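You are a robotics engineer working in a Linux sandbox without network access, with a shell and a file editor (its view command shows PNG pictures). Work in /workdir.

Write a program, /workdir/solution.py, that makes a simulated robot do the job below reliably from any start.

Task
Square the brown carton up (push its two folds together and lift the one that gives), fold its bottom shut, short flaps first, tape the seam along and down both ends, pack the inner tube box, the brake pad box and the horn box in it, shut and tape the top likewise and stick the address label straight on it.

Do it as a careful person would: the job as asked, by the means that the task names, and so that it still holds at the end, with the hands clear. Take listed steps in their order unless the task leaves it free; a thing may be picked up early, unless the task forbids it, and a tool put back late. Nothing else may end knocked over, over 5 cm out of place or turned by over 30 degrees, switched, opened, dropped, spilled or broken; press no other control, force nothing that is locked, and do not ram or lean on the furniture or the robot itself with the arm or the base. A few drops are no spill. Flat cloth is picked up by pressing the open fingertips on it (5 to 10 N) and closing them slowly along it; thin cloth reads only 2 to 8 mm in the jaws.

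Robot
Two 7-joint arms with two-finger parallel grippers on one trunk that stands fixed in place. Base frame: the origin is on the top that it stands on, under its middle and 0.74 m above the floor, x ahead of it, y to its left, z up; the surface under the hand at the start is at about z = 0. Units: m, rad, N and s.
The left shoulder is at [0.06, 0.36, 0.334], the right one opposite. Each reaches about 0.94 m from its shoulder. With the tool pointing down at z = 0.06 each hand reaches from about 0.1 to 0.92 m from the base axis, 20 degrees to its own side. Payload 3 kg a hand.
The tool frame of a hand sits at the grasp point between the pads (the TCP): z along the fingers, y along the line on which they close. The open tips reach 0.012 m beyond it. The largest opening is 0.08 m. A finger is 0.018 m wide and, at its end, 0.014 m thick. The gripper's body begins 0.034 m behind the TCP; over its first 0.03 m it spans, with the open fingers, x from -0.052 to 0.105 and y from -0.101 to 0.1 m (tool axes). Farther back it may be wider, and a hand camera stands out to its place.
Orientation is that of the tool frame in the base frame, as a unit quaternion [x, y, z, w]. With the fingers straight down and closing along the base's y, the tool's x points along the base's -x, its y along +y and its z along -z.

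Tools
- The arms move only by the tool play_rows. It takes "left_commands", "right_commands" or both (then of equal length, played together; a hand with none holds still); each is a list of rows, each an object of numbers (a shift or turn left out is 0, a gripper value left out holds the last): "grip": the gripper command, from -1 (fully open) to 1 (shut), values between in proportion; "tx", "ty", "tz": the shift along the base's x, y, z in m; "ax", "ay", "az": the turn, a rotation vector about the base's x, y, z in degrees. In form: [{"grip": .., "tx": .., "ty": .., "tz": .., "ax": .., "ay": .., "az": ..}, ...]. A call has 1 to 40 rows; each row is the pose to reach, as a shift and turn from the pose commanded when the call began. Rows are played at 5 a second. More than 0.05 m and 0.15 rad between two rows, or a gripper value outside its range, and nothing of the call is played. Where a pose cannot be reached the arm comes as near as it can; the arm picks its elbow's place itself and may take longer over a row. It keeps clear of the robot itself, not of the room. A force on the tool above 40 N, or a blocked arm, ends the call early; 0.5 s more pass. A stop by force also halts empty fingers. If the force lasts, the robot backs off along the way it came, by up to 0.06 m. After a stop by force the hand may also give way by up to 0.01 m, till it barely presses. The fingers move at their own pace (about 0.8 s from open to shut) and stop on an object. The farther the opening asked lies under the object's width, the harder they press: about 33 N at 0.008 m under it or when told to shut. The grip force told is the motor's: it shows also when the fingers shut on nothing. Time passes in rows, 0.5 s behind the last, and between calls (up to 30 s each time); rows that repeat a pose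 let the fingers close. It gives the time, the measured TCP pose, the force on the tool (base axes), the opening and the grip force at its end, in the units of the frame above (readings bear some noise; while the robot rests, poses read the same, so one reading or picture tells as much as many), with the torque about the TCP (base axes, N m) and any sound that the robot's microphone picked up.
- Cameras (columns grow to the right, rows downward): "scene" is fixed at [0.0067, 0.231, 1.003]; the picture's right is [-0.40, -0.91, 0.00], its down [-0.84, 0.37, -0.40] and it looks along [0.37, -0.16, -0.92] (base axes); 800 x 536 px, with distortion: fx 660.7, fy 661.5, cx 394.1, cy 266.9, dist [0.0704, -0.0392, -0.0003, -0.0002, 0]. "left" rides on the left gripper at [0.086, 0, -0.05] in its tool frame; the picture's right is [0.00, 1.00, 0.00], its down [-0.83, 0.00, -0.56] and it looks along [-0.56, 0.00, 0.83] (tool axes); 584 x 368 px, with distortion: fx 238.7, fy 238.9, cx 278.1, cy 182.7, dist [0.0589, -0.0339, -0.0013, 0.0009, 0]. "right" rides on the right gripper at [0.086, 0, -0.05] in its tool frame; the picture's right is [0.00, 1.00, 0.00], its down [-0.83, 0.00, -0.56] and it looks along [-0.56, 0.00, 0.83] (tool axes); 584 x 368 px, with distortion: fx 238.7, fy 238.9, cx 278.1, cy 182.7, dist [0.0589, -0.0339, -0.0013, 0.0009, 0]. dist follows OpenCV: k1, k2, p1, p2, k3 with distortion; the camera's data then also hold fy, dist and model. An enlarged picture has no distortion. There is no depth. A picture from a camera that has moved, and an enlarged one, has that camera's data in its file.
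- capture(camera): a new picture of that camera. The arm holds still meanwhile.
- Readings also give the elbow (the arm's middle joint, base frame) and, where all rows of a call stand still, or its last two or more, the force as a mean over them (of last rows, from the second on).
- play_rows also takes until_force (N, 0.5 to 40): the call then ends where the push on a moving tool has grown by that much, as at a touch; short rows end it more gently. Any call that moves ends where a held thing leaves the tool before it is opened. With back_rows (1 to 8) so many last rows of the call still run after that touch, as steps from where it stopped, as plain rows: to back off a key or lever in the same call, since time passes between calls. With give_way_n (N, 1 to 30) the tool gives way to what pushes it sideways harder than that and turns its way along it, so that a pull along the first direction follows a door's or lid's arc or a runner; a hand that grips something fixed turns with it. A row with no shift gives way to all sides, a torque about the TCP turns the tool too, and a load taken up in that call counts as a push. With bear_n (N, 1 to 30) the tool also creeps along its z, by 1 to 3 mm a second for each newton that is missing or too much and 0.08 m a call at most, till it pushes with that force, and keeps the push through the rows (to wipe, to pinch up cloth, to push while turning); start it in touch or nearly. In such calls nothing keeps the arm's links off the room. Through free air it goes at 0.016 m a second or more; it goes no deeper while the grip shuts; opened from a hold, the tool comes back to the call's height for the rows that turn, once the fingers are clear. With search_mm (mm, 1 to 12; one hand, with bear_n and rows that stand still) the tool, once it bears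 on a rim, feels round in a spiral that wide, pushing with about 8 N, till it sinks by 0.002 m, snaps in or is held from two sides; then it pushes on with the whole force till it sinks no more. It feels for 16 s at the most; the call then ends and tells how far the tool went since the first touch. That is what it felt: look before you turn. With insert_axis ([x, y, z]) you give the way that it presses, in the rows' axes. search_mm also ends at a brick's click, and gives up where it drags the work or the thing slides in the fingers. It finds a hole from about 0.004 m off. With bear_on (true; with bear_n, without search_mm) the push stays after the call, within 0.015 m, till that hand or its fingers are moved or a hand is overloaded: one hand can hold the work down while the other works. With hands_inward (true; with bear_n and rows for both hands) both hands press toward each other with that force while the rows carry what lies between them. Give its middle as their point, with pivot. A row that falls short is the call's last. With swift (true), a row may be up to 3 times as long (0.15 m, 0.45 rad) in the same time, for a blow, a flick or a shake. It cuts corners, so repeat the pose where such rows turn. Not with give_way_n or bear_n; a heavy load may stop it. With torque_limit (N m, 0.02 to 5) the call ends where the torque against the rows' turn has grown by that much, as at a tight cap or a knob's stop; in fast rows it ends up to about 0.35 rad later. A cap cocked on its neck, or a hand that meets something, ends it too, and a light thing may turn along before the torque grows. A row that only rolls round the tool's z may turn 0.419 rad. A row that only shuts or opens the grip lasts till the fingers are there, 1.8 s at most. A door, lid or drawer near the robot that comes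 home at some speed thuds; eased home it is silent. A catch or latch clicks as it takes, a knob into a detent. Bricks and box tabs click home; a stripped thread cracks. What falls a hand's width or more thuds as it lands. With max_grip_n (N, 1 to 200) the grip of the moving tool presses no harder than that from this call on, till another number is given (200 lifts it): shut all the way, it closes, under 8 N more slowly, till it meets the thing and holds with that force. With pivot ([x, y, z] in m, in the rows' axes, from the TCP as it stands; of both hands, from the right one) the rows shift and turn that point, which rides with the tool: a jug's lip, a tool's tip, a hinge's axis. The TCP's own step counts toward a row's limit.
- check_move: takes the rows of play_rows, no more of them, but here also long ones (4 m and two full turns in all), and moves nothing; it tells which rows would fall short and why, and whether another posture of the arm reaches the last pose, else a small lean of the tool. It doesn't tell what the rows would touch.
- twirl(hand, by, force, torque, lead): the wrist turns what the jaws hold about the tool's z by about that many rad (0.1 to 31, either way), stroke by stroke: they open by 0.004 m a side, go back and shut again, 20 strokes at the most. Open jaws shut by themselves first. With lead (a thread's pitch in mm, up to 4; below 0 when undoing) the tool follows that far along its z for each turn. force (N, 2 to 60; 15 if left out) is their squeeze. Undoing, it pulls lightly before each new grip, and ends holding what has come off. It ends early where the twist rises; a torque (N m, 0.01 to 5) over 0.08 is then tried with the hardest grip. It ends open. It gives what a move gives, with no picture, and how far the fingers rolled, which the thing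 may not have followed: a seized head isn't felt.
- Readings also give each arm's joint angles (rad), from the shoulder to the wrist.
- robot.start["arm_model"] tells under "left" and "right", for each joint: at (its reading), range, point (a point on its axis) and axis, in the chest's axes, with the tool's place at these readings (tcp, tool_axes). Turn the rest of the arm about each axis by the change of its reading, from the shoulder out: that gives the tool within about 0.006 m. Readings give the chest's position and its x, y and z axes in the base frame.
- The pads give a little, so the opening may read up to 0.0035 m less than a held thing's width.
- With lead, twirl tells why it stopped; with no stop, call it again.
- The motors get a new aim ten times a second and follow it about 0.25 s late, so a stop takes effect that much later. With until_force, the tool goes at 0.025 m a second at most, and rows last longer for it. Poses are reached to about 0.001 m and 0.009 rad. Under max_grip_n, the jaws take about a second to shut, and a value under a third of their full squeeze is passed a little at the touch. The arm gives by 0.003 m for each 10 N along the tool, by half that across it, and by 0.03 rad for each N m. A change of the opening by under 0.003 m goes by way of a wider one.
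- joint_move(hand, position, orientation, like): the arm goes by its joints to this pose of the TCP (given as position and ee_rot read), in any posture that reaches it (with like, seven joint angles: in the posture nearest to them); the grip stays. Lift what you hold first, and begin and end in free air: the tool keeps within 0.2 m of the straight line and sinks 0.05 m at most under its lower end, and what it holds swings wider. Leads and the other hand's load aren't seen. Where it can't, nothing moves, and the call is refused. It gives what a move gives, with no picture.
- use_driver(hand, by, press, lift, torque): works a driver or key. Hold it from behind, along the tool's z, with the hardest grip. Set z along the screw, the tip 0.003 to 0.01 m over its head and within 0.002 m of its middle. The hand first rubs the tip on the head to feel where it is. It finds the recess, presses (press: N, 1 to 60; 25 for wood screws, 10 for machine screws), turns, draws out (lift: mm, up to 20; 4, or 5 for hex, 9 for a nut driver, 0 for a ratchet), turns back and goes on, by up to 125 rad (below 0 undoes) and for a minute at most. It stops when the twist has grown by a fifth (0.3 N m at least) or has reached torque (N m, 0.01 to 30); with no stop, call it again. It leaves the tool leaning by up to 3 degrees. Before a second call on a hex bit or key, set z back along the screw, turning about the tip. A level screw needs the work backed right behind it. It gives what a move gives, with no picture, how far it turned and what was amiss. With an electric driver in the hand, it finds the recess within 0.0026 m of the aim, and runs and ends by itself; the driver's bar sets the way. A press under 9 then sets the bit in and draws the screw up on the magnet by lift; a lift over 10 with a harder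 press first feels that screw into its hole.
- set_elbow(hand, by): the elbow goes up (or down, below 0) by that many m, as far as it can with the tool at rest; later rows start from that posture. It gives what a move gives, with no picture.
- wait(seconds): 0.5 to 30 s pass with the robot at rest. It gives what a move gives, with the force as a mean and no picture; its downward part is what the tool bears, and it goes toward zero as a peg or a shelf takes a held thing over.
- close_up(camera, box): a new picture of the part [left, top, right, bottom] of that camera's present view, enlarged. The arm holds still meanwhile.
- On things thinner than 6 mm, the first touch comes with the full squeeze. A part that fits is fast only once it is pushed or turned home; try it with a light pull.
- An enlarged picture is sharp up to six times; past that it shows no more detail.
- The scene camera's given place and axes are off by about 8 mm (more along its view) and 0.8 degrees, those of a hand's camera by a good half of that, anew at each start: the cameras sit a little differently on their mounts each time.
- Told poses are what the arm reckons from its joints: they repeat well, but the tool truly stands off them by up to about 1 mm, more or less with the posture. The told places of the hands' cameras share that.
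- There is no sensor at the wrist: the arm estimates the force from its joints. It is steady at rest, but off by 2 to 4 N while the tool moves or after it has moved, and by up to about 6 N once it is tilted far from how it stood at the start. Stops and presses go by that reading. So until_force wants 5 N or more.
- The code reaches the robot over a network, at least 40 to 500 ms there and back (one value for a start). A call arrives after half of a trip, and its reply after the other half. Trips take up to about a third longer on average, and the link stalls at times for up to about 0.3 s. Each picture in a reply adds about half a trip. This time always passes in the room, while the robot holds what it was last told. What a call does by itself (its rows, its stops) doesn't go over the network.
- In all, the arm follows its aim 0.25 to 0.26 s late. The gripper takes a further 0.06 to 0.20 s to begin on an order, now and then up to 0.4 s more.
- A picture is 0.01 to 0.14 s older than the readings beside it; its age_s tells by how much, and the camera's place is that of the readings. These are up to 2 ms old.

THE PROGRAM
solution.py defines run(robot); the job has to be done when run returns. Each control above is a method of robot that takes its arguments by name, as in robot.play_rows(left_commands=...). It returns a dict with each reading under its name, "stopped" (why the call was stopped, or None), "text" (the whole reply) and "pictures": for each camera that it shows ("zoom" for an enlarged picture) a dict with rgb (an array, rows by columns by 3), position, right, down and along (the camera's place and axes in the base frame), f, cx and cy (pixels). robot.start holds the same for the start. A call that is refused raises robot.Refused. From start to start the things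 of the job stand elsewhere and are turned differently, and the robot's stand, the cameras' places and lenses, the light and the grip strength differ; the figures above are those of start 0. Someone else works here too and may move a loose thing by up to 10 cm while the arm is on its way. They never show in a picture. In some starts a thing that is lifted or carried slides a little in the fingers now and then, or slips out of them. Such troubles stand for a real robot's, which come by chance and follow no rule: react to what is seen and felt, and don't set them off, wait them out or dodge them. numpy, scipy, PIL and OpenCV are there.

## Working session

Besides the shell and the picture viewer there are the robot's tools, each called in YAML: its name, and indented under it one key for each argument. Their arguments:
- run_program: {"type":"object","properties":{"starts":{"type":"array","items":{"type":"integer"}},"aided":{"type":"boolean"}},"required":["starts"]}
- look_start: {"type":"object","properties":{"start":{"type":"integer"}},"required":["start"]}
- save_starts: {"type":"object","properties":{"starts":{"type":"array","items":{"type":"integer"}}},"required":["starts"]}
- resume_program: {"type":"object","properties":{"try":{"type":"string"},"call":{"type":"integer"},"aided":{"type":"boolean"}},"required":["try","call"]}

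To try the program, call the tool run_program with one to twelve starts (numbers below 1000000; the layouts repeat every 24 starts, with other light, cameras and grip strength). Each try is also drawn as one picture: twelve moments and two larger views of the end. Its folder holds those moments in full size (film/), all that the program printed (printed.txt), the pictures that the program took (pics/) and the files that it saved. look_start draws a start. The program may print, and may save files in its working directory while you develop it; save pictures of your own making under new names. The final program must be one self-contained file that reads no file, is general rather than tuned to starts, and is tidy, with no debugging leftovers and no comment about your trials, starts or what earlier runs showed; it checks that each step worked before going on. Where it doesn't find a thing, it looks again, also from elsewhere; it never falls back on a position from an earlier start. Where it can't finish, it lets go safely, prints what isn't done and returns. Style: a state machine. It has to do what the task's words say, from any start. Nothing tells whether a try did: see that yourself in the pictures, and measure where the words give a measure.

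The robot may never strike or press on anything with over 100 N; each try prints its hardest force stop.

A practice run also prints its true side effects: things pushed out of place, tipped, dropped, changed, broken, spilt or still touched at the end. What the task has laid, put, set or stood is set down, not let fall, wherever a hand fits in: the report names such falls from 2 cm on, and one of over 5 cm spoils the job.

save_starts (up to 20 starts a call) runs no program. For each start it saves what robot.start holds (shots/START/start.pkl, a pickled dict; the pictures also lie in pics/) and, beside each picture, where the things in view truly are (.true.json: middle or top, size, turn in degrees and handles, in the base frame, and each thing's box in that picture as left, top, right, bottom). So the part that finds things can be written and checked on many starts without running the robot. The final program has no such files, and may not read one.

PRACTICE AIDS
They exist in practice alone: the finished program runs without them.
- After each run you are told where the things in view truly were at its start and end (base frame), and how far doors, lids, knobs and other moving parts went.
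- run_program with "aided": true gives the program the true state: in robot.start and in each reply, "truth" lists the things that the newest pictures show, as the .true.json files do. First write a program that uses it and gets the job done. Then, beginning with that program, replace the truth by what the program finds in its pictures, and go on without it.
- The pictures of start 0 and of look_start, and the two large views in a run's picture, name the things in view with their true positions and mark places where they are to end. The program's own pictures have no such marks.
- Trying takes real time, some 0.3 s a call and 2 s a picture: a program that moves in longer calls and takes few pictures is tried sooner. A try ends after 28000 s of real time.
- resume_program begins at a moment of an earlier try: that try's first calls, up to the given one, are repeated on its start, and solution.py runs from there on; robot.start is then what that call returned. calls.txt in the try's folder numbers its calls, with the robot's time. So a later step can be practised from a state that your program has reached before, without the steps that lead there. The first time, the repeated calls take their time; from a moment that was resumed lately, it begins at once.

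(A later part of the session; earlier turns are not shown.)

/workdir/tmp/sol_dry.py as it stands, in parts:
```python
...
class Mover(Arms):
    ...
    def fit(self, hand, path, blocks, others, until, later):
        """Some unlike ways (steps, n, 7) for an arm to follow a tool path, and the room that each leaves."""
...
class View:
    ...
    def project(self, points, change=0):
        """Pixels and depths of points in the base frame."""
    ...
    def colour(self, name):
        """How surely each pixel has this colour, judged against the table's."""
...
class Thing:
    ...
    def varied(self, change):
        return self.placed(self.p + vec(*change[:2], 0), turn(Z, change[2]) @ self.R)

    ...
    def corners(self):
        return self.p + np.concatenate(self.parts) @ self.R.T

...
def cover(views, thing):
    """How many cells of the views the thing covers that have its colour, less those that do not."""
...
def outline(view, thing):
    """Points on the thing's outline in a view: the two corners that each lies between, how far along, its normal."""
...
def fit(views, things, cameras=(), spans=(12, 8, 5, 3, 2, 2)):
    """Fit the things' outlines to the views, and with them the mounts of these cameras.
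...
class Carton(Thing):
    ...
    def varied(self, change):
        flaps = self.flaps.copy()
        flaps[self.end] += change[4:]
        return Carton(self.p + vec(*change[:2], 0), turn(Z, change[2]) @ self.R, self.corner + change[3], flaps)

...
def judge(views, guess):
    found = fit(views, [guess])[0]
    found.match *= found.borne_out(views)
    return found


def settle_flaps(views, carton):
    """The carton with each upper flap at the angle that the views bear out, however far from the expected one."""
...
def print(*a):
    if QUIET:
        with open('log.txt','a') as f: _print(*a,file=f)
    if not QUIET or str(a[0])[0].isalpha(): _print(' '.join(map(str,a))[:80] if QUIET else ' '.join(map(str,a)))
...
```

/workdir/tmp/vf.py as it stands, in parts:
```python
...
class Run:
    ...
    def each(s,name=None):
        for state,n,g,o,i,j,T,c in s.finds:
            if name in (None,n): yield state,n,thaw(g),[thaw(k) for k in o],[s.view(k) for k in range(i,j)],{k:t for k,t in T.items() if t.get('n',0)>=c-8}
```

run_program:
  starts: [128,132,133,134,135,136,137,138,139,140,141,142]
  aided: true

```text
start 128: the program ran to its end; ended at 2035 s after 908 calls; force stops 0; side effects: none; picture: runs/071_start128/film.png
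truly, at the start (base frame, m): brown carton middle [0.249, 0.019, 0.002], turned -67.0 degrees; inner tube box middle [0.426, 0.428, 0.025], turned -132.0 degrees; brown carton inside top [0.208, 0.001, 0.084], turned -67.0 degrees; brake pad box middle [0.339, 0.255, 0.015], turned 108.0 degrees; horn box middle [0.196, 0.266, 0.023], turned 44.0 degrees; address label middle [0.454, 0.256, 0.075], turned -96.0 degrees; carton leaflet middle [0.631, -0.044, 0.133], turned -89.0 degrees; brown carton back top flap middle [0.396, -0.092, 0.011], turned to 0.0 degrees (shut 90.0, open 0.0); brown carton right top flap middle [0.406, -0.126, 0.005], turned to -0.0 degrees (shut 90.0, open 0.0); brown carton front top flap middle [0.333, 0.055, 0.002], turned to 0.0 degrees (shut 90.0, open 0.0); brown carton left top flap middle [0.315, 0.086, 0.008], turned to 0.0 degrees (shut 90.0, open 0.0); label feeder middle [0.48, 0.254, 0.038], turned -96.0 degrees; brown carton back wall middle [0.312, -0.128, 0.011], turned to 178.0 degrees (shut 90.0, open 0.0); brown carton right wall middle [0.326, -0.16, 0.005], turned to 2.0 degrees (shut 90.0, open 0.0); brown carton left wall middle [0.235, 0.051, 0.008], turned to 2.0 degrees (shut 90.0, open 0.0); brown carton back bottom flap middle [0.228, -0.164, 0.011], turned to 0.0 degrees (shut 90.0, open 0.0)
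truly, at the end (base frame, m): brown carton middle [0.355, 0.005, 0.052], turned -89.0 degrees; address label middle [0.313, -0.007, 0.105], turned -179.0 degrees; red tape gun middle [0.349, -0.38, 0.029], turned -21.0 degrees
truly, parts that move: brown carton back top flap turns from 90 (shut) to 0 (open) degrees: 0 at the start, -105 to 90.3 on the way, 90.2 at the end; brown carton right top flap turns from 90 (shut) to 0 (open) degrees: -0 at the start, -119.8 to 117.5 on the way, 89.9 at the end; brown carton front top flap turns from 90 (shut) to 0 (open) degrees: 0 at the start, -103.1 to 90.3 on the way, 90.2 at the end; brown carton left top flap turns from 90 (shut) to 0 (open) degrees: 0 at the start, -115 to 112.7 on the way, 89.9 at the end; brown carton back wall turns from 90 (shut) to 0 (open) degrees: 178 at the start, 46.1 to 178 on the way, 92.4 at the end; brown carton right wall turns from 90 (shut) to 0 (open) degrees: 2 at the start, 2 to 133.9 on the way, 87.6 at the end; brown carton left wall turns from 90 (shut) to 0 (open) degrees: 2 at the start, 2 to 133.9 on the way, 87.6 at the end; brown carton back bottom flap turns from 90 (shut) to 0 (open) degrees: 0 at the start, -103.1 to 90.3 on the way, 90 at the end
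tape: the gun has slipped out
check_tape: stopped in row 9 (right hand): the held thing left the tool; the com
fold_long: stopped (right hand): the held thing left the tool; the commanded pos
END finish 907 2034.7

start 132: the program ran to its end; ended at 2364 s after 983 calls; force stops 0; side effects: none; picture: runs/071_start132/film.png
truly, at the start (base frame, m): brown carton middle [0.371, 0.019, 0.002], turned -94.0 degrees; inner tube box middle [0.284, 0.276, 0.025], turned 4.0 degrees; brown carton inside top [0.327, 0.022, 0.084], turned -94.0 degrees; brake pad box middle [0.227, 0.378, 0.015], turned -121.0 degrees; horn box middle [0.392, 0.42, 0.023], turned -157.0 degrees; address label middle [0.499, 0.243, 0.075], turned -87.0 degrees; carton leaflet middle [0.634, -0.075, 0.133], turned -89.0 degrees; brown carton left top flap middle [0.461, 0.049, 0.008], turned to 0.0 degrees (shut 90.0, open 0.0); brown carton front top flap middle [0.462, 0.014, 0.002], turned to 0.0 degrees (shut 90.0, open 0.0); label feeder middle [0.525, 0.244, 0.038], turned -87.0 degrees; brown carton left wall middle [0.373, 0.054, 0.008], turned to 2.0 degrees (shut 90.0, open 0.0); brown carton back top flap middle [0.452, -0.146, 0.011], turned to 0.0 degrees (shut 90.0, open 0.0); brown carton back wall middle [0.361, -0.14, 0.011], turned to 178.0 degrees (shut 90.0, open 0.0); brown carton left bottom flap middle [0.286, 0.06, 0.008], turned to 0.0 degrees (shut 90.0, open 0.0); brown carton front bottom flap middle [0.28, 0.025, 0.002], turned to 0.0 degrees (shut 90.0, open 0.0); brown carton back bottom flap middle [0.27, -0.134, 0.011], turned to 0.0 degrees (shut 90.0, open 0.0)
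truly, at the end (base frame, m): brown carton middle [0.345, 0.004, 0.052], turned -90.0 degrees; address label middle [0.304, 0.001, 0.105], turned -180.0 degrees; red tape gun middle [0.328, -0.399, 0.029], turned 28.0 degrees
truly, parts that move: brown carton left top flap turns from 90 (shut) to 0 (open) degrees: 0 at the start, -115.1 to 112.6 on the way, 89.9 at the end; brown carton front top flap turns from 90 (shut) to 0 (open) degrees: 0 at the start, -102.9 to 90.3 on the way, 90.2 at the end; brown carton left wall turns from 90 (shut) to 0 (open) degrees: 2 at the start, 2 to 133.8 on the way, 87.7 at the end; brown carton back top flap turns from 90 (shut) to 0 (open) degrees: 0 at the start, -104.3 to 90.3 on the way, 90.2 at the end; brown carton back wall turns from 90 (shut) to 0 (open) degrees: 178 at the start, 46.2 to 178 on the way, 92.3 at the end; brown carton left bottom flap turns from 90 (shut) to 0 (open) degrees: 0 at the start, 0 to 122.5 on the way, 89.7 at the end; brown carton front bottom flap turns from 90 (shut) to 0 (open) degrees: 0 at the start, -103.7 to 90.3 on the way, 90 at the end; brown carton back bottom flap turns from 90 (shut) to 0 (open) degrees: 0 at the start, -102.5 to 90.3 on the way, 90 at the end
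make_room: the fingers did not get round the inner tube box
tape: the tape was not cut
check_tape: the gun has slipped out
fold_long: the long flaps did not close
END finish 983 2363.4

start 133: the program ran to its end; ended at 2012 s after 773 calls; force stops 0; side effects: none; picture: runs/071_start133/film.png
truly, at the start (base frame, m): brown carton middle [0.288, 0.052, 0.002], turned -99.0 degrees; inner tube box middle [0.258, 0.231, 0.025], turned -3.0 degrees; brown carton inside top [0.244, 0.059, 0.084], turned -99.0 degrees; brake pad box middle [0.284, 0.351, 0.015], turned -73.0 degrees; horn box middle [0.372, 0.224, 0.023], turned -179.0 degrees; address label middle [0.475, 0.26, 0.075], turned -75.0 degrees; carton leaflet middle [0.632, -0.068, 0.133], turned -90.0 degrees; label feeder middle [0.5, 0.267, 0.038], turned -75.0 degrees; brown carton left top flap middle [0.38, 0.072, 0.008], turned to 0.0 degrees (shut 90.0, open 0.0); brown carton front top flap middle [0.379, 0.037, 0.002], turned to 0.0 degrees (shut 90.0, open 0.0); brown carton left wall middle [0.294, 0.086, 0.008], turned to 2.0 degrees (shut 90.0, open 0.0); brown carton back top flap middle [0.353, -0.121, 0.011], turned to 0.0 degrees (shut 90.0, open 0.0); brown carton right top flap middle [0.344, -0.155, 0.005], turned to -0.0 degrees (shut 90.0, open 0.0); brown carton back wall middle [0.263, -0.106, 0.011], turned to 178.0 degrees (shut 90.0, open 0.0); brown carton left bottom flap middle [0.208, 0.1, 0.008], turned to 0.0 degrees (shut 90.0, open 0.0); brown carton right wall middle [0.257, -0.141, 0.005], turned to 2.0 degrees (shut 90.0, open 0.0)
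truly, at the end (base frame, m): brown carton middle [0.357, 0.002, 0.052], turned -91.0 degrees; address label middle [0.316, -0.005, 0.105], turned 179.0 degrees
truly, parts that move: brown carton left top flap turns from 90 (shut) to 0 (open) degrees: 0 at the start, -115.5 to 112.7 on the way, 89.9 at the end; brown carton front top flap turns from 90 (shut) to 0 (open) degrees: 0 at the start, -102.9 to 90.3 on the way, 90.2 at the end; brown carton left wall turns from 90 (shut) to 0 (open) degrees: 2 at the start, 2 to 133.9 on the way, 87.6 at the end; brown carton back top flap turns from 90 (shut) to 0 (open) degrees: 0 at the start, -105.3 to 90.3 on the way, 90.1 at the end; brown carton right top flap turns from 90 (shut) to 0 (open) degrees: -0 at the start, -118.8 to 114.9 on the way, 89.9 at the end; brown carton back wall turns from 90 (shut) to 0 (open) degrees: 178 at the start, 46.1 to 178 on the way, 92.4 at the end; brown carton left bottom flap turns from 90 (shut) to 0 (open) degrees: 0 at the start, 0 to 122.8 on the way, 89.7 at the end; brown carton right wall turns from 90 (shut) to 0 (open) degrees: 2 at the start, 2 to 133.9 on the way, 87.6 at the end
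make_room: the fingers missed the inner tube box
END finish 772 2011.6

start 134: the program ran to its end; ended at 1686 s after 710 calls; force stops 0; side effects: none; picture: runs/071_start134/film.png
truly, at the start (base frame, m): brown carton middle [0.301, 0.175, 0.002], turned -64.0 degrees; inner tube box middle [0.29, 0.394, 0.025], turned -109.0 degrees; brown carton inside top [0.261, 0.155, 0.084], turned -64.0 degrees; brake pad box middle [0.188, 0.526, 0.015], turned -124.0 degrees; horn box middle [0.375, 0.531, 0.023], turned -36.0 degrees; address label middle [0.504, 0.353, 0.075], turned -89.0 degrees; carton leaflet middle [0.634, 0.029, 0.133], turned -91.0 degrees; label feeder middle [0.53, 0.353, 0.038], turned -89.0 degrees; brown carton back top flap middle [0.453, 0.072, 0.011], turned to 0.0 degrees (shut 90.0, open 0.0); brown carton left top flap middle [0.364, 0.245, 0.008], turned to 0.0 degrees (shut 90.0, open 0.0); brown carton back wall middle [0.371, 0.031, 0.011], turned to 178.0 degrees (shut 90.0, open 0.0); brown carton front top flap middle [0.383, 0.215, 0.002], turned to 0.0 degrees (shut 90.0, open 0.0); brown carton left wall middle [0.285, 0.206, 0.008], turned to 2.0 degrees (shut 90.0, open 0.0); brown carton back bottom flap middle [0.29, -0.009, 0.011], turned to 0.0 degrees (shut 90.0, open 0.0)
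truly, at the end (base frame, m): brown carton middle [0.334, 0.001, 0.052], turned -90.0 degrees; address label middle [0.29, 0.003, 0.105], turned 0.0 degrees; label feeder middle [0.53, 0.353, 0.038], turned -88.0 degrees
truly, parts that move: brown carton back top flap turns from 90 (shut) to 0 (open) degrees: 0 at the start, -104.8 to 90.3 on the way, 90.2 at the end; brown carton left top flap turns from 90 (shut) to 0 (open) degrees: 0 at the start, -117.5 to 114.4 on the way, 89.9 at the end; brown carton back wall turns from 90 (shut) to 0 (open) degrees: 178 at the start, 45.8 to 178 on the way, 92.2 at the end; brown carton front top flap turns from 90 (shut) to 0 (open) degrees: 0 at the start, -102.9 to 90.3 on the way, 90.2 at the end; brown carton left wall turns from 90 (shut) to 0 (open) degrees: 2 at the start, 2 to 134.2 on the way, 87.8 at the end; brown carton back bottom flap turns from 90 (shut) to 0 (open) degrees: 0 at the start, -104.4 to 90.3 on the way, 90 at the end; brown carton right wall turns from 90 (shut) to 0 (open) degrees: 2 at the start, 2 to 89.3 on the way, 87.8 at the end; brown carton right bottom flap turns from 90 (shut) to 0 (open) degrees: -0 at the start, -0 to 123 on the way, 89.7 at the end
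spread_long: the long flaps did not stay open
END finish 710 1685.8

start 135: the program ran to its end; ended at 1573 s after 719 calls; force stops 0; side effects: none; picture: runs/071_start135/film.png
truly, at the start (base frame, m): brown carton middle [0.258, 0.088, 0.002], turned -107.0 degrees; inner tube box middle [0.245, 0.332, 0.025], turned -42.0 degrees; brown carton inside top [0.215, 0.101, 0.084], turned -107.0 degrees; brake pad box middle [0.288, 0.524, 0.015], turned 43.0 degrees; horn box middle [0.398, 0.324, 0.023], turned -157.0 degrees; address label middle [0.508, 0.294, 0.075], turned -98.0 degrees; carton leaflet middle [0.624, -0.065, 0.133], turned -93.0 degrees; label feeder middle [0.533, 0.29, 0.038], turned -98.0 degrees; brown carton left top flap middle [0.352, 0.095, 0.008], turned to 0.0 degrees (shut 90.0, open 0.0); brown carton front top flap middle [0.345, 0.061, 0.002], turned to 0.0 degrees (shut 90.0, open 0.0); brown carton left wall middle [0.268, 0.121, 0.008], turned to 2.0 degrees (shut 90.0, open 0.0); brown carton back top flap middle [0.297, -0.092, 0.011], turned to 0.0 degrees (shut 90.0, open 0.0); brown carton back wall middle [0.21, -0.065, 0.011], turned to 178.0 degrees (shut 90.0, open 0.0)
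truly, at the end (base frame, m): brown carton middle [0.357, 0.002, 0.052], turned -90.0 degrees; address label middle [0.316, -0.005, 0.105], turned 180.0 degrees
truly, parts that move: brown carton left top flap turns from 90 (shut) to 0 (open) degrees: 0 at the start, -116.3 to 113.4 on the way, 89.9 at the end; brown carton front top flap turns from 90 (shut) to 0 (open) degrees: 0 at the start, -103.6 to 90.3 on the way, 90.2 at the end; brown carton left wall turns from 90 (shut) to 0 (open) degrees: 2 at the start, 2 to 134.3 on the way, 87.7 at the end; brown carton back top flap turns from 90 (shut) to 0 (open) degrees: 0 at the start, -104.3 to 90.3 on the way, 90.2 at the end; brown carton back wall turns from 90 (shut) to 0 (open) degrees: 178 at the start, 45.7 to 178 on the way, 92.3 at the end; brown carton back bottom flap turns from 90 (shut) to 0 (open) degrees: 0 at the start, -102.6 to 90.3 on the way, 90 at the end; brown carton front bottom flap turns from 90 (shut) to 0 (open) degrees: 0 at the start, -103 to 90.3 on the way, 90 at the end; brown carton left bottom flap turns from 90 (shut) to 0 (open) degrees: 0 at the start, 0 to 123.6 on the way, 89.7 at the end
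make_room: stopped in row 7 (left hand): the held thing left the tool; the comma
END finish 717 1572.5

start 136: the program ran to its end; ended at 1620 s after 689 calls; force stops 0; side effects: none; picture: runs/071_start136/film.png
truly, at the start (base frame, m): brown carton middle [0.369, 0.028, 0.002], turned -95.0 degrees; inner tube box middle [0.281, 0.234, 0.025], turned -55.0 degrees; brown carton inside top [0.325, 0.032, 0.084], turned -95.0 degrees; brake pad box middle [0.275, 0.364, 0.015], turned 159.0 degrees; horn box middle [0.418, 0.419, 0.023], turned 179.0 degrees; address label middle [0.469, 0.235, 0.075], turned -88.0 degrees; carton leaflet middle [0.626, -0.063, 0.133], turned -86.0 degrees; brown carton front top flap middle [0.46, 0.019, 0.002], turned to 0.0 degrees (shut 90.0, open 0.0); brown carton left top flap middle [0.459, 0.055, 0.008], turned to 0.0 degrees (shut 90.0, open 0.0); label feeder middle [0.495, 0.236, 0.038], turned -88.0 degrees; brown carton back top flap middle [0.446, -0.14, 0.011], turned to 0.0 degrees (shut 90.0, open 0.0); brown carton right top flap middle [0.439, -0.175, 0.005], turned to -0.0 degrees (shut 90.0, open 0.0); brown carton left wall middle [0.372, 0.063, 0.008], turned to 2.0 degrees (shut 90.0, open 0.0); brown carton back wall middle [0.355, -0.132, 0.011], turned to 178.0 degrees (shut 90.0, open 0.0); brown carton right wall middle [0.351, -0.167, 0.005], turned to 2.0 degrees (shut 90.0, open 0.0)
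truly, at the end (base frame, m): brown carton middle [0.333, 0.003, 0.052], turned -90.0 degrees; address label middle [0.291, 0.001, 0.105], turned -180.0 degrees
truly, parts that move: brown carton front top flap turns from 90 (shut) to 0 (open) degrees: 0 at the start, -103.2 to 90.3 on the way, 90.2 at the end; brown carton left top flap turns from 90 (shut) to 0 (open) degrees: 0 at the start, -114.9 to 114.3 on the way, 89.9 at the end; brown carton back top flap turns from 90 (shut) to 0 (open) degrees: 0 at the start, -105 to 90.3 on the way, 90.2 at the end; brown carton right top flap turns from 90 (shut) to 0 (open) degrees: -0 at the start, -119.9 to 115.7 on the way, 89.9 at the end; brown carton left wall turns from 90 (shut) to 0 (open) degrees: 2 at the start, 2 to 133.9 on the way, 87.7 at the end; brown carton back wall turns from 90 (shut) to 0 (open) degrees: 178 at the start, 46.1 to 178 on the way, 92.3 at the end; brown carton right wall turns from 90 (shut) to 0 (open) degrees: 2 at the start, 2 to 133.9 on the way, 87.7 at the end; brown carton right bottom flap turns from 90 (shut) to 0 (open) degrees: -0 at the start, -0 to 120.5 on the way, 89.7 at the end
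END finish 689 1619.6

start 137: the program ran to its end; ended at 2073 s after 961 calls; force stops 1, the hardest at 40 N; side effects: none; picture: runs/071_start137/film.png
truly, at the start (base frame, m): inner tube box middle [0.247, 0.641, 0.025], turned -137.0 degrees; brown carton inside top [0.244, 0.182, 0.084], turned -68.0 degrees; brake pad box middle [0.459, 0.622, 0.015], turned -22.0 degrees; horn box middle [0.297, 0.434, 0.023], turned 50.0 degrees; address label middle [0.425, 0.451, 0.075], turned -105.0 degrees; carton leaflet middle [0.629, 0.132, 0.133], turned -88.0 degrees; label feeder middle [0.45, 0.445, 0.038], turned -105.0 degrees; brown carton back top flap middle [0.431, 0.086, 0.011], turned to 0.0 degrees (shut 90.0, open 0.0); brown carton back wall middle [0.346, 0.051, 0.011], turned to 178.0 degrees (shut 90.0, open 0.0); red tape gun middle [0.337, -0.175, 0.029], turned -19.0 degrees; brown carton left top flap middle [0.353, 0.265, 0.008], turned to 0.0 degrees (shut 90.0, open 0.0); brown carton front top flap middle [0.37, 0.234, 0.002], turned to 0.0 degrees (shut 90.0, open 0.0); brown carton back bottom flap middle [0.262, 0.016, 0.011], turned to 0.0 degrees (shut 90.0, open 0.0)
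truly, at the end (base frame, m): brown carton middle [0.332, 0.005, 0.052], turned -89.0 degrees; address label middle [0.291, -0.003, 0.105], turned -180.0 degrees; label feeder middle [0.45, 0.445, 0.038], turned -105.0 degrees
truly, parts that move: brown carton back top flap turns from 90 (shut) to 0 (open) degrees: 0 at the start, -104 to 90.3 on the way, 90.1 at the end; brown carton back wall turns from 90 (shut) to 0 (open) degrees: 178 at the start, 46.2 to 178 on the way, 92.4 at the end; brown carton left top flap turns from 90 (shut) to 0 (open) degrees: 0 at the start, -117.3 to 114.4 on the way, 89.9 at the end; brown carton front top flap turns from 90 (shut) to 0 (open) degrees: 0 at the start, -103.5 to 90.3 on the way, 90.2 at the end; brown carton back bottom flap turns from 90 (shut) to 0 (open) degrees: 0 at the start, -102.7 to 90.3 on the way, 90 at the end; brown carton right wall turns from 90 (shut) to 0 (open) degrees: 2 at the start, 2 to 88.4 on the way, 87.6 at the end; brown carton right bottom flap turns from 90 (shut) to 0 (open) degrees: -0 at the start, -0 to 122.3 on the way, 89.7 at the end; brown carton right top flap turns from 90 (shut) to 0 (open) degrees: -0 at the start, -117.4 to 113.2 on the way, 89.9 at the end
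make_room: stopped in row 9 (right hand): the held thing left the tool; the comm
pack: the carton seems to have moved
pack: stopped (left hand): the force on the tool passed its limit at 40 N (the r
tape: stopped in row 8 (right hand): the held thing left the tool; the commanded
check_tape: the flaps have come open
END finish 957 2072.5

start 138: the program ran to its end; ended at 951 s after 436 calls; force stops 1, the hardest at 40 N; side effects: none; picture: runs/071_start138/film.png
truly, at the start (base frame, m): brown carton middle [0.35, 0.221, 0.002], turned -104.0 degrees; inner tube box middle [0.276, 0.479, 0.025], turned 73.0 degrees; brown carton inside top [0.307, 0.231, 0.084], turned -104.0 degrees; brake pad box middle [0.246, 0.62, 0.015], turned 160.0 degrees; horn box middle [0.371, 0.595, 0.023], turned -92.0 degrees; address label middle [0.476, 0.461, 0.075], turned -96.0 degrees; carton leaflet middle [0.623, 0.045, 0.133], turned -92.0 degrees; label feeder middle [0.502, 0.458, 0.038], turned -96.0 degrees; brown carton back top flap middle [0.401, 0.044, 0.011], turned to 0.0 degrees (shut 90.0, open 0.0); brown carton right top flap middle [0.389, 0.01, 0.005], turned to -0.0 degrees (shut 90.0, open 0.0); brown carton front top flap middle [0.439, 0.199, 0.002], turned to 0.0 degrees (shut 90.0, open 0.0); brown carton left bottom flap middle [0.274, 0.276, 0.008], turned to 0.0 degrees (shut 90.0, open 0.0); brown carton left wall middle [0.359, 0.255, 0.008], turned to 2.0 degrees (shut 90.0, open 0.0); brown carton left top flap middle [0.443, 0.234, 0.008], turned to 0.0 degrees (shut 90.0, open 0.0); brown carton front bottom flap middle [0.261, 0.242, 0.002], turned to 0.0 degrees (shut 90.0, open 0.0); brown carton back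 wall middle [0.312, 0.065, 0.011], turned to 178.0 degrees (shut 90.0, open 0.0)
truly, at the end (base frame, m): brown carton middle [0.355, 0.003, 0.052], turned -90.0 degrees; inner tube box middle [0.276, 0.479, 0.025], turned 73.0 degrees; brown carton inside top [0.274, 0.003, 0.008], turned -90.0 degrees; brake pad box middle [0.246, 0.62, 0.015], turned 160.0 degrees; horn box middle [0.371, 0.595, 0.023], turned -92.0 degrees; address label middle [0.476, 0.461, 0.075], turned -96.0 degrees; brown carton right top flap middle [0.273, -0.117, 0.14], turned to 0.0 degrees (shut 90.0, open 0.0); brown carton front top flap middle [0.355, 0.003, 0.144], turned to 0.9 degrees (shut 90.0, open 0.0); brown carton back top flap middle [0.193, -0.003, 0.144], turned to 1.7 degrees (shut 90.0, open 0.0); brown carton left top flap middle [0.274, 0.116, 0.14], turned to 0.0 degrees (shut 90.0, open 0.0); brown carton right wall middle [0.273, -0.117, 0.052], turned to 87.7 degrees (shut 90.0, open 0.0); brown carton back wall middle [0.192, -0.003, 0.052], turned to 92.3 degrees (shut 90.0, open 0.0); brown carton right bottom flap middle [0.272, -0.077, 0.006], turned to 89.9 degrees (shut 90.0, open 0.0); brown carton left wall middle [0.274, 0.116, 0.052], turned to 87.7 degrees (shut 90.0, open 0.0); brown carton front bottom flap middle [0.315, 0.003, 0.002], turned to 90.2 degrees (shut 90.0, open 0.0); brown carton back bottom flap middle [0.232, -0.003, 0.002], turned to 90.1 degrees (shut 90.0, open 0.0)
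truly, parts that move: brown carton back top flap turns from 90 (shut) to 0 (open) degrees: 0 at the start, 0 to 3.1 on the way, 1.7 at the end; brown carton right top flap turns from 90 (shut) to 0 (open) degrees: -0 at the start, -0 to -0 on the way, 0 at the end; brown carton front top flap turns from 90 (shut) to 0 (open) degrees: 0 at the start, -1 to 1.9 on the way, 0.9 at the end; brown carton left bottom flap turns from 90 (shut) to 0 (open) degrees: 0 at the start, 0 to 122.5 on the way, 89.9 at the end; brown carton left wall turns from 90 (shut) to 0 (open) degrees: 2 at the start, 2 to 134.1 on the way, 87.7 at the end; brown carton left top flap turns from 90 (shut) to 0 (open) degrees: 0 at the start, 0 to 0 on the way, 0 at the end; brown carton front bottom flap turns from 90 (shut) to 0 (open) degrees: 0 at the start, -103.5 to 90.3 on the way, 90.2 at the end; brown carton back wall turns from 90 (shut) to 0 (open) degrees: 178 at the start, 45.9 to 178 on the way, 92.3 at the end
make_room: stopped in row 3 (left hand): the force on the tool passed its limit 
lay_down: the carton seems to have moved
spread_long: it is out of reach
spread_long: it is out of reach
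spread_long: it is out of reach
spread_long: it is out of reach
spread_long: it is out of reach
Not done: the step spread_long and those after it.
END spread_long 436 950.6

start 139: the program ran to its end; ended at 1637 s after 714 calls; force stops 0; side effects: none; picture: runs/071_start139/film.png
truly, at the start (base frame, m): brown carton middle [0.25, 0.022, 0.002], turned -85.0 degrees; inner tube box middle [0.34, 0.233, 0.025], turned -155.0 degrees; brown carton inside top [0.205, 0.018, 0.084], turned -85.0 degrees; brake pad box middle [0.163, 0.218, 0.015], turned -19.0 degrees; horn box middle [0.324, 0.349, 0.023], turned 38.0 degrees; address label middle [0.492, 0.23, 0.075], turned -75.0 degrees; carton leaflet middle [0.618, -0.082, 0.133], turned -92.0 degrees; label feeder middle [0.517, 0.237, 0.038], turned -75.0 degrees; brown carton back top flap middle [0.355, -0.128, 0.011], turned to 0.0 degrees (shut 90.0, open 0.0); brown carton front top flap middle [0.34, 0.031, 0.002], turned to 0.0 degrees (shut 90.0, open 0.0); brown carton left top flap middle [0.333, 0.066, 0.008], turned to 0.0 degrees (shut 90.0, open 0.0)
truly, at the end (base frame, m): brown carton middle [0.356, -0.004, 0.052], turned -92.0 degrees; address label middle [0.314, -0.009, 0.105], turned 178.0 degrees; red tape gun middle [0.405, -0.379, 0.029], turned 0.0 degrees
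truly, parts that move: brown carton back top flap turns from 90 (shut) to 0 (open) degrees: 0 at the start, -104.2 to 90.3 on the way, 90.2 at the end; brown carton front top flap turns from 90 (shut) to 0 (open) degrees: 0 at the start, -103.1 to 90.3 on the way, 90.2 at the end; brown carton left top flap turns from 90 (shut) to 0 (open) degrees: 0 at the start, -114.2 to 113.3 on the way, 89.9 at the end; brown carton back wall turns from 90 (shut) to 0 (open) degrees: 178 at the start, 45.9 to 178 on the way, 92.3 at the end; brown carton right wall turns from 90 (shut) to 0 (open) degrees: 2 at the start, 2 to 88.8 on the way, 87.7 at the end; brown carton back bottom flap turns from 90 (shut) to 0 (open) degrees: 0 at the start, -102.8 to 90.3 on the way, 90 at the end; brown carton left wall turns from 90 (shut) to 0 (open) degrees: 2 at the start, 2 to 134.1 on the way, 87.7 at the end; brown carton front bottom flap turns from 90 (shut) to 0 (open) degrees: 0 at the start, -103.5 to 90.3 on the way, 90 at the end
make_room: the fingers missed the inner tube box
END finish 713 1636.5

start 140: the program ran to its end; ended at 1854 s after 825 calls; force stops 0; side effects: none; picture: runs/071_start140/film.png
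truly, at the start (base frame, m): brown carton middle [0.238, 0.226, 0.002], turned -64.0 degrees; inner tube box middle [0.232, 0.418, 0.025], turned -167.0 degrees; brown carton inside top [0.198, 0.206, 0.084], turned -64.0 degrees; brake pad box middle [0.292, 0.529, 0.015], turned 178.0 degrees; horn box middle [0.337, 0.623, 0.023], turned 80.0 degrees; address label middle [0.434, 0.455, 0.075], turned -103.0 degrees; carton leaflet middle [0.596, 0.135, 0.133], turned -98.0 degrees; label feeder middle [0.459, 0.449, 0.038], turned -103.0 degrees; brown carton back top flap middle [0.391, 0.123, 0.011], turned to 0.0 degrees (shut 90.0, open 0.0); brown carton left top flap middle [0.3, 0.296, 0.008], turned to 0.0 degrees (shut 90.0, open 0.0); brown carton front top flap middle [0.319, 0.266, 0.002], turned to 0.0 degrees (shut 90.0, open 0.0); brown carton back wall middle [0.309, 0.082, 0.011], turned to 178.0 degrees (shut 90.0, open 0.0); brown carton left wall middle [0.222, 0.257, 0.008], turned to 2.0 degrees (shut 90.0, open 0.0)
truly, at the end (base frame, m): brown carton middle [0.371, 0.071, 0.052], turned -90.0 degrees; address label middle [0.331, 0.064, 0.105], turned -180.0 degrees; label feeder middle [0.459, 0.449, 0.038], turned -103.0 degrees
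truly, parts that move: brown carton back top flap turns from 90 (shut) to 0 (open) degrees: 0 at the start, -104 to 90.3 on the way, 90.1 at the end; brown carton left top flap turns from 90 (shut) to 0 (open) degrees: 0 at the start, -114.3 to 113.9 on the way, 89.9 at the end; brown carton front top flap turns from 90 (shut) to 0 (open) degrees: 0 at the start, -103.1 to 90.3 on the way, 90.2 at the end; brown carton back wall turns from 90 (shut) to 0 (open) degrees: 178 at the start, 45.9 to 178 on the way, 92.3 at the end; brown carton left wall turns from 90 (shut) to 0 (open) degrees: 2 at the start, 2 to 134.1 on the way, 87.7 at the end; brown carton right wall turns from 90 (shut) to 0 (open) degrees: 2 at the start, 2 to 88.7 on the way, 87.7 at the end; brown carton right bottom flap turns from 90 (shut) to 0 (open) degrees: -0 at the start, -0 to 122.8 on the way, 89.7 at the end; brown carton right top flap turns from 90 (shut) to 0 (open) degrees: -0 at the start, -120.8 to 115.7 on the way, 89.9 at the end
pack: the fingers missed the inner tube box
END finish 824 1854.3

start 141: the program ran to its end; ended at 1735 s after 749 calls; force stops 0; side effects: none; picture: runs/071_start141/film.png
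truly, at the start (base frame, m): brown carton middle [0.276, 0.071, 0.002], turned -79.0 degrees; inner tube box middle [0.312, 0.42, 0.025], turned -114.0 degrees; brown carton inside top [0.232, 0.062, 0.084], turned -79.0 degrees; brake pad box middle [0.035, 0.227, 0.015], turned 60.0 degrees; horn box middle [0.287, 0.26, 0.023], turned 36.0 degrees; address label middle [0.487, 0.271, 0.075], turned -123.0 degrees; label feeder middle [0.508, 0.257, 0.038], turned -123.0 degrees; red tape gun middle [0.335, -0.399, 0.029], turned 14.0 degrees; carton leaflet middle [0.625, -0.071, 0.133], turned -89.0 degrees; brown carton left top flap middle [0.355, 0.122, 0.008], turned to 0.0 degrees (shut 90.0, open 0.0); brown carton right top flap middle [0.399, -0.104, 0.005], turned to -0.0 degrees (shut 90.0, open 0.0); brown carton back top flap middle [0.396, -0.069, 0.011], turned to 0.0 degrees (shut 90.0, open 0.0); brown carton front top flap middle [0.366, 0.088, 0.002], turned to 0.0 degrees (shut 90.0, open 0.0); brown carton left wall middle [0.269, 0.105, 0.008], turned to 2.0 degrees (shut 90.0, open 0.0); brown carton back wall middle [0.307, -0.086, 0.011], turned to 178.0 degrees (shut 90.0, open 0.0)
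truly, at the end (base frame, m): brown carton middle [0.362, 0.0, 0.052], turned -91.0 degrees; address label middle [0.321, -0.007, 0.105], turned 179.0 degrees; red tape gun middle [0.336, -0.4, 0.029], turned 14.0 degrees
truly, parts that move: brown carton left top flap turns from 90 (shut) to 0 (open) degrees: 0 at the start, -115.1 to 114.1 on the way, 89.9 at the end; brown carton right top flap turns from 90 (shut) to 0 (open) degrees: -0 at the start, -118.7 to 115.4 on the way, 89.9 at the end; brown carton back top flap turns from 90 (shut) to 0 (open) degrees: 0 at the start, -104.3 to 90.3 on the way, 90.2 at the end; brown carton front top flap turns from 90 (shut) to 0 (open) degrees: 0 at the start, -103.8 to 90.3 on the way, 90.2 at the end; brown carton left wall turns from 90 (shut) to 0 (open) degrees: 2 at the start, 2 to 134 on the way, 87.6 at the end; brown carton back wall turns from 90 (shut) to 0 (open) degrees: 178 at the start, 46 to 178 on the way, 92.4 at the end; brown carton right wall turns from 90 (shut) to 0 (open) degrees: 2 at the start, 2 to 88.8 on the way, 87.6 at the end; brown carton right bottom flap turns from 90 (shut) to 0 (open) degrees: -0 at the start, -0 to 123.4 on the way, 89.7 at the end
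make_room: stopped in row 7 (left hand): the held thing left the tool; the comma
END finish 749 1735.1

start 142: the program ran to its end; ended at 1628 s after 706 calls; force stops 0; side effects: none; picture: runs/071_start142/film.png
truly, at the start (base frame, m): brown carton middle [0.22, 0.058, 0.002], turned -85.0 degrees; inner tube box middle [0.179, 0.248, 0.025], turned 149.0 degrees; brown carton inside top [0.175, 0.053, 0.084], turned -85.0 degrees; brake pad box middle [0.304, 0.375, 0.015], turned 116.0 degrees; horn box middle [0.348, 0.226, 0.023], turned 169.0 degrees; address label middle [0.499, 0.255, 0.075], turned -103.0 degrees; red tape gun middle [0.334, -0.393, 0.029], turned -23.0 degrees; carton leaflet middle [0.641, -0.062, 0.133], turned -90.0 degrees; brown carton back top flap middle [0.325, -0.093, 0.011], turned to 0.0 degrees (shut 90.0, open 0.0); label feeder middle [0.524, 0.249, 0.038], turned -103.0 degrees
truly, at the end (base frame, m): brown carton middle [0.357, 0.007, 0.052], turned -91.0 degrees; address label middle [0.316, 0.006, 0.105], turned 179.0 degrees; red tape gun middle [0.335, -0.393, 0.029], turned -23.0 degrees
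truly, parts that move: brown carton back top flap turns from 90 (shut) to 0 (open) degrees: 0 at the start, -104.5 to 90.3 on the way, 90.2 at the end; brown carton right top flap turns from 90 (shut) to 0 (open) degrees: -0 at the start, -121.5 to 116.6 on the way, 89.9 at the end; brown carton right wall turns from 90 (shut) to 0 (open) degrees: 2 at the start, 2 to 89.1 on the way, 87.8 at the end; brown carton back wall turns from 90 (shut) to 0 (open) degrees: 178 at the start, 45.7 to 178 on the way, 92.2 at the end; brown carton right bottom flap turns from 90 (shut) to 0 (open) degrees: -0 at the start, -0 to 122.8 on the way, 89.7 at the end; brown carton back bottom flap turns from 90 (shut) to 0 (open) degrees: 0 at the start, -102.9 to 90.3 on the way, 90 at the end; brown carton front top flap turns from 90 (shut) to 0 (open) degrees: 0 at the start, -103.7 to 90.3 on the way, 90.2 at the end; brown carton left top flap turns from 90 (shut) to 0 (open) degrees: 0 at the start, -114.3 to 113.3 on the way, 89.9 at the end
END finish 706 1628.1
```

```bash
cd /workdir; cut -c1-260 runs/071_start138/log.txt | tail -16; echo; grep -h "spread_long: .*\[#" runs/071_*/log.txt | grep -o "\[#[0-9]* -\?[0-9]* apart[^]]*\]" | cut -c1-100; for n in $(seq 0 23); do echo -n "$n:$(tail -1 tmp/o$n.txt | cut -c1-14) "; done
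```

```text
348 spread_long: [#10 -30 apart -16 arms -30 |l self 27@0/15 |r pole 0@9/15]
spread_long: it is out of reach
 (275,-0,-0 a88 m0.88) err(1.1,-0.0,0.7,0.2 a0) fl[-1 1 1 42]/[0 2 0 1]
365 spread_long: [#10 -28 apart -15 arms -28 |l self 27@0/15 |r pole 0@9/15]
spread_long: it is out of reach
 (274,0,-0 a88 m0.88) err(1.0,0.4,0.7,0.2 a0) fl[ 0 2 1 41]/[0 2 0 1]
383 spread_long: [#10 -27 apart -17 arms -27 |l self 27@0/15 |r pole 0@9/15]
spread_long: it is out of reach
 (274,-0,-0 a88 m0.88) err(0.8,0.1,0.7,0.2 a0) fl[-0 2 1 40]/[0 2 0 1]
401 spread_long: [#2 -25 apart -16 arms -25 |l pole 0@9/15 |r self 27@0/15]
spread_long: it is out of reach
 (274,-0,-0 a88 m0.89) err(1.0,0.1,0.7,0.1 a0) fl[-0 2 1 39]/[0 2 0 1]
419 spread_long: [#2 -27 apart -18 arms -24 |l pole 0@9/15 |r self 27@0/15]
spread_long: it is out of reach
Not done: the step spread_long and those after it.
 (274,-0,-0 a88 m0.88) err(1.0,0.2,0.7,0.2 a0) fl[-0 1 1 38]/[0 2 0 1]

[#5 10 apart 26 arms 20 |l pole 10@9/14 |r self 29@0/14]
[#9 8 apart 25 arms 10 |l self 33@2/14 |r pole 8@9/14]
[#5 9 apart 27 arms 21 |l pole 9@9/14 |r self 29@0/14]
[#5 9 apart 27 arms 21 |l pole 9@9/14 |r self 29@0/14]
[#5 8 apart 29 arms 22 |l pole 8@9/14 |r self 29@0/14]
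[#5 10 apart 28 arms 22 |l pole 10@9/14 |r self 29@0/14]
[#5 8 apart 28 arms 21 |l pole 8@9/14 |r self 29@0/14]
[#10 -30 apart -16 arms -30 |l self 27@0/15 |r pole 0@9/15]
[#10 -28 apart -15 arms -28 |l self 27@0/15 |r pole 0@9/15]
[#10 -27 apart -17 arms -27 |l self 27@0/15 |r pole 0@9/15]
[#2 -25 apart -16 arms -25 |l pole 0@9/15 |r self 27@0/15]
[#2 -27 apart -18 arms -24 |l pole 0@9/15 |r self 27@0/15]
[#5 9 apart 21 arms 16 |l pole 9@9/14 |r self 29@0/14]
[#5 7 apart 23 arms 17 |l pole 7@9/14 |r self 29@0/14]
[#5 9 apart 26 arms 10 |l pole 9@9/14 |r self 33@2/14]
[#5 9 apart 25 arms 19 |l pole 9@9/14 |r self 29@0/14]
0:476 finish: 1:068_start5 mak 2:IndexError: li 3:462 finish: 4:466 finish: 5:576 finish: 6:464 finish: 7:456 finish: 8:469 finish: 9:463 finish: 10:438 finish: 11:545 finish: 12:475 finish: 13:470 finish: 14:447 finish: 15:451 finish: 16:446 finish: 17:462 finish: 18:482 finish: 19:467 finish: 20:505 finish: 21:460 finish: 22: 23:504 finish: 
```

```bash
cd /workdir; cut -c1-260 runs/071_start138/log.txt | head -22; ls -la tmp/o1.txt tmp/o2.txt; tail -5 tmp/o1.txt tmp/o2.txt | cut -c1-200; cat tmp/vf.py
```

```text
0 survey: ends[-43.  76.]
30 make_room: gun err(-2.1,0.2,-0) m0.91 [#0 15 |r joints 15@3/9] r-gun w21.8 hw20.1(x2.9 z-0.4 a-0.2) hw20.0(x3.3 z0.1 a-0.0) put[ 34. -32.]
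56 make_room: [#0 25]
make_room: stopped in row 3 (left hand): the force on the tool passed its limit at 40 N (the readings are from after the stop); the commanded pose is now the measured one
 (331,138,-13 a2 m0.95) err(-0.3,0.4,0.3,0.0 a-0)
74 make_room: [#0 25] (331,46,-0 a2 m0.96) err(-0.3,0.6,0.2,0.1 a-0)
93 square: [#1 15] (331,68,1 a89 m0.93) err(-0.2,0.6,0.4,-0.1 a-0)
120 invert: [#12 20] (276,0,0 a88 m0.77) err(1.0,0.1,0.9,0.1 a-0) fl[0 2 1 0]/[-0 0 0 0]
144 spread_long: [#1 17] (270,1,-0 a88 m0.91) err(-0.7,0.1,0.8,-0.2 a0) fl[ -0 -60 0 -60]/[ -0 -60 0 -60]
168 fold_short: [#5 25] (269,2,-1 a89 m0.80) err(-0.7,0.6,0.8,-0.5 a0) fl[ 72 -59 72 -62]/[ 72 -60 72 -60]
186 fold_long: [#0 25] [#0 21] (269,2,3 a88 m0.00) err(-0.6,-0.6,1.2,-0.3 a0) fl[90 90 90 90]/[90 90 90 90]
216 tape: gun err(-2.6,0.3,0) m0.91 [#0 18] r-gun w21.8 hw20.3(x2.6 z-0.1 a-0.0) hw20.1(x2.2 z0.2 a-0.2) [#0 25] hw20.2(x1.9 z-0.1 a0.7) [#1 25] put[ 34. -32.]
268 check_tape: (269,3,3 a88 m0.00) err(-0.2,0.2,0.9,0.1 a-0) fl[90 90 90 90]/[90 90 90 90]
286 lay_down: [#7 18]
lay_down: the carton seems to have moved
 (269,3,3 a88 m0.00) err(-0.1,0.1,0.9,0.0 a0) fl[90 90 90 90]/[90 90 90 90]
308 lay_down: [#7 18] (290,0,0 a87 m0.89) err(-0.1,0.2,0.3,-0.1 a-0)
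330 stand_up: [#0 25] (275,0,-0 a88 m0.88) err(1.0,0.3,0.7,0.2 a0) fl[-1 1 1 43]/[0 2 0 1]
348 spread_long: [#10 -30 apart -16 arms -30 |l self 27@0/15 |r pole 0@9/15]
spread_long: it is out of reach
 (275,-0,-0 a88 m0.88) err(1.1,-0.0,0.7,0.2 a0) fl[-1 1 1 42]/[0 2 0 1]
365 spread_long: [#10 -28 apart -15 arms -28 |l self 27@0/15 |r pole 0@9/15]
-rw-r--r-- 1 agent agent  382 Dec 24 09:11 tmp/o1.txt
-rw-r--r-- 1 agent agent 1013 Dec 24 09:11 tmp/o2.txt
# offline replay of recorded finds
import sys; sys.path.insert(0,'/workdir'); sys.path.insert(0,'/workdir/tmp')
import camlib, pickle, glob, os
for f in ('core','kin','nav','eye','things','look','plans','job','dev'): exec(compile(open('/workdir/src/%s.py'%f).read(),f,'exec'))
np.set_printoptions(precision=0,suppress=True,linewidth=200)
exec('def draw'+open('/workdir/tmp/vt.py').read().split('def draw')[1])
class Run:
    def __init__(s,d):
        d=glob.glob('/workdir/runs/%s*'%d)[0]; s.meta,s.finds,cams=pickle.load(open(d+'/views.pkl','rb')); s.cams=thaw(cams)
        s.files=[f for f in sorted(glob.glob(d+'/pics/*.png'),key=lambda f:int(os.path.basename(f).split('_')[0])) if '/000_' not in f and 'scene' not in f]
        s.files=s.files[len(s.files)-len(s.meta):]
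    def view(s,i):
        h,x,r=s.meta[i]; pic=camlib.load(s.files[i]); v=View(pic,s.cams[h],x,r); v.rgb=pic['rgb']; return v
    def each(s,name=None):
        for state,n,g,o,i,j,T,c in s.finds:
            if name in (None,n): yield state,n,thaw(g),[thaw(k) for k in o],[s.view(k) for k in range(i,j)],{k:t for k,t in T.items() if t.get('n',0)>=c-8}tail: option used in invalid context -- 5
```

```bash
cd /workdir/tmp; ls -la o0.txt o3.txt o23.txt; cat o2.txt | tail -n 8 | cut -c1-200; sed -n '/def draw/,$p' vt.py | head -20; cat > h1.py <<'E'
from vf import *
R=Run('071_start138')
for state,name,g,o,views,T in R.each('carton'):
    if state=='stand_up':
        f=judge(views,g); print(len(views),f.match,f.flaps[f.end])
        for a in range(-45,91,15):
            c=f.varied(np.eye(8)[7]*(a-f.flaps[f.end][3])); print(a,[round(float(cover([v],c))) for v in views],round(fit(views,[c])[0].match,3),fit(views,[c])[0].flaps[1])
        s=settle_flaps(views,f); print(s.match,s.flaps[1])
        from PIL import Image
        ims=[]
        for v in views:
            im=v.rgb.copy(); a,b,t,n=outline(v,s); c=s.corners(); px=v.project(c[a]+t*(c[b]-c[a]))[0]
            for p in px: cv2.circle(im,(int(p[0]),int(p[1])),1,(0,255,0),-1)
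            ims.append(np.vstack([im,np.uint8(255*v.colour('brown'))[...,None].repeat(3,2)]))
        Image.fromarray(np.hstack(ims)).save('m.png')
E
python3 h1.py
```

```text
-rw-r--r-- 1 agent agent  980 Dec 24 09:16 o0.txt
-rw-r--r-- 1 agent agent 1207 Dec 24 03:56 o23.txt
-rw-r--r-- 1 agent agent  998 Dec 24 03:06 o3.txt
068_start12 [True, True] [True, True] 2 [ 413. -351.   29.] -68.0 0 ['r0/0 m0.86 err[-1.  2.  0.]']
Traceback (most recent call last):
  File "/workdir/tmp/g9.py", line 5, in <module>
    R=Run(run); carton=None; n=0
  File "/workdir/tmp/vf.py", line 9, in __init__
    d=glob.glob('/workdir/runs/%s*'%d)[0]; s.meta,s.finds,cams=pickle.load(open(d+'/views.pkl','rb')); s.cams=thaw(cams)
      ~~~~~~~~~~~~~~~~~~~~~~~~~~~~~~~~^^^
IndexError: list index out of range
def draw(v,things,scale=1):
    im=cv2.resize(np.ascontiguousarray(v.rgb[:,:,::-1]),None,fx=scale,fy=scale,interpolation=cv2.INTER_CUBIC)
    m=cv2.resize(np.uint8(v.clear<5),im.shape[1::-1],interpolation=cv2.INTER_NEAREST)>0; im[m]=im[m]//2+np.uint8([60,0,60])
    for t in things:
        a,b,s,n=outline(v,t); c=t.corners(); px,d=v.project(c[a]+s*(c[b]-c[a])); ok=v.sees(px,d)
        if not ok.any(): continue
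        off,cl=edges(v,t.edge,px[ok],n[ok],3)
        for p,o,q in zip(px[ok],off,cl): cv2.circle(im,tuple(((p+.5)*scale).astype(int)),1,(0,255,0) if q>.35 and abs(o)<1.5 else (0,0,255),-1)
    return im
def sheet(ims,cols,path='/workdir/tmp/a.png'):
    ims=list(ims)+[np.zeros_like(ims[0])]*(-len(ims)%cols); cv2.imwrite(path,np.vstack([np.hstack(ims[i:i+cols]) for i in range(0,len(ims),cols)]))
2 0.890625 [-1.  1.  1.  2.]
-45 [728, 766] 0.525 [ -1.   1.   1. -44.]
-30 [924, 926] 0.529 [ -1.   1.   1. -35.]
-15 [1157, 1147] 0.581 [-1.  2.  1. -5.]
0 [1408, 1373] 0.891 [-1.  1.  1.  2.]
15 [1420, 1381] 0.902 [-1.  1.  1. 11.]
30 [1420, 1382] 0.894 [-1.  1.  1. 29.]
45 [1425, 1383] 0.877 [-1.  1.  1. 43.]
60 [1425, 1383] 0.874 [-1.  1.  1. 59.]
75 [1425, 1383] 0.867 [-1.  1.  1. 75.]
90 [1425, 1383] 0.873 [-1.  1.  1. 90.]
0.8772563176895307 [-1.  1.  1. 43.]
```

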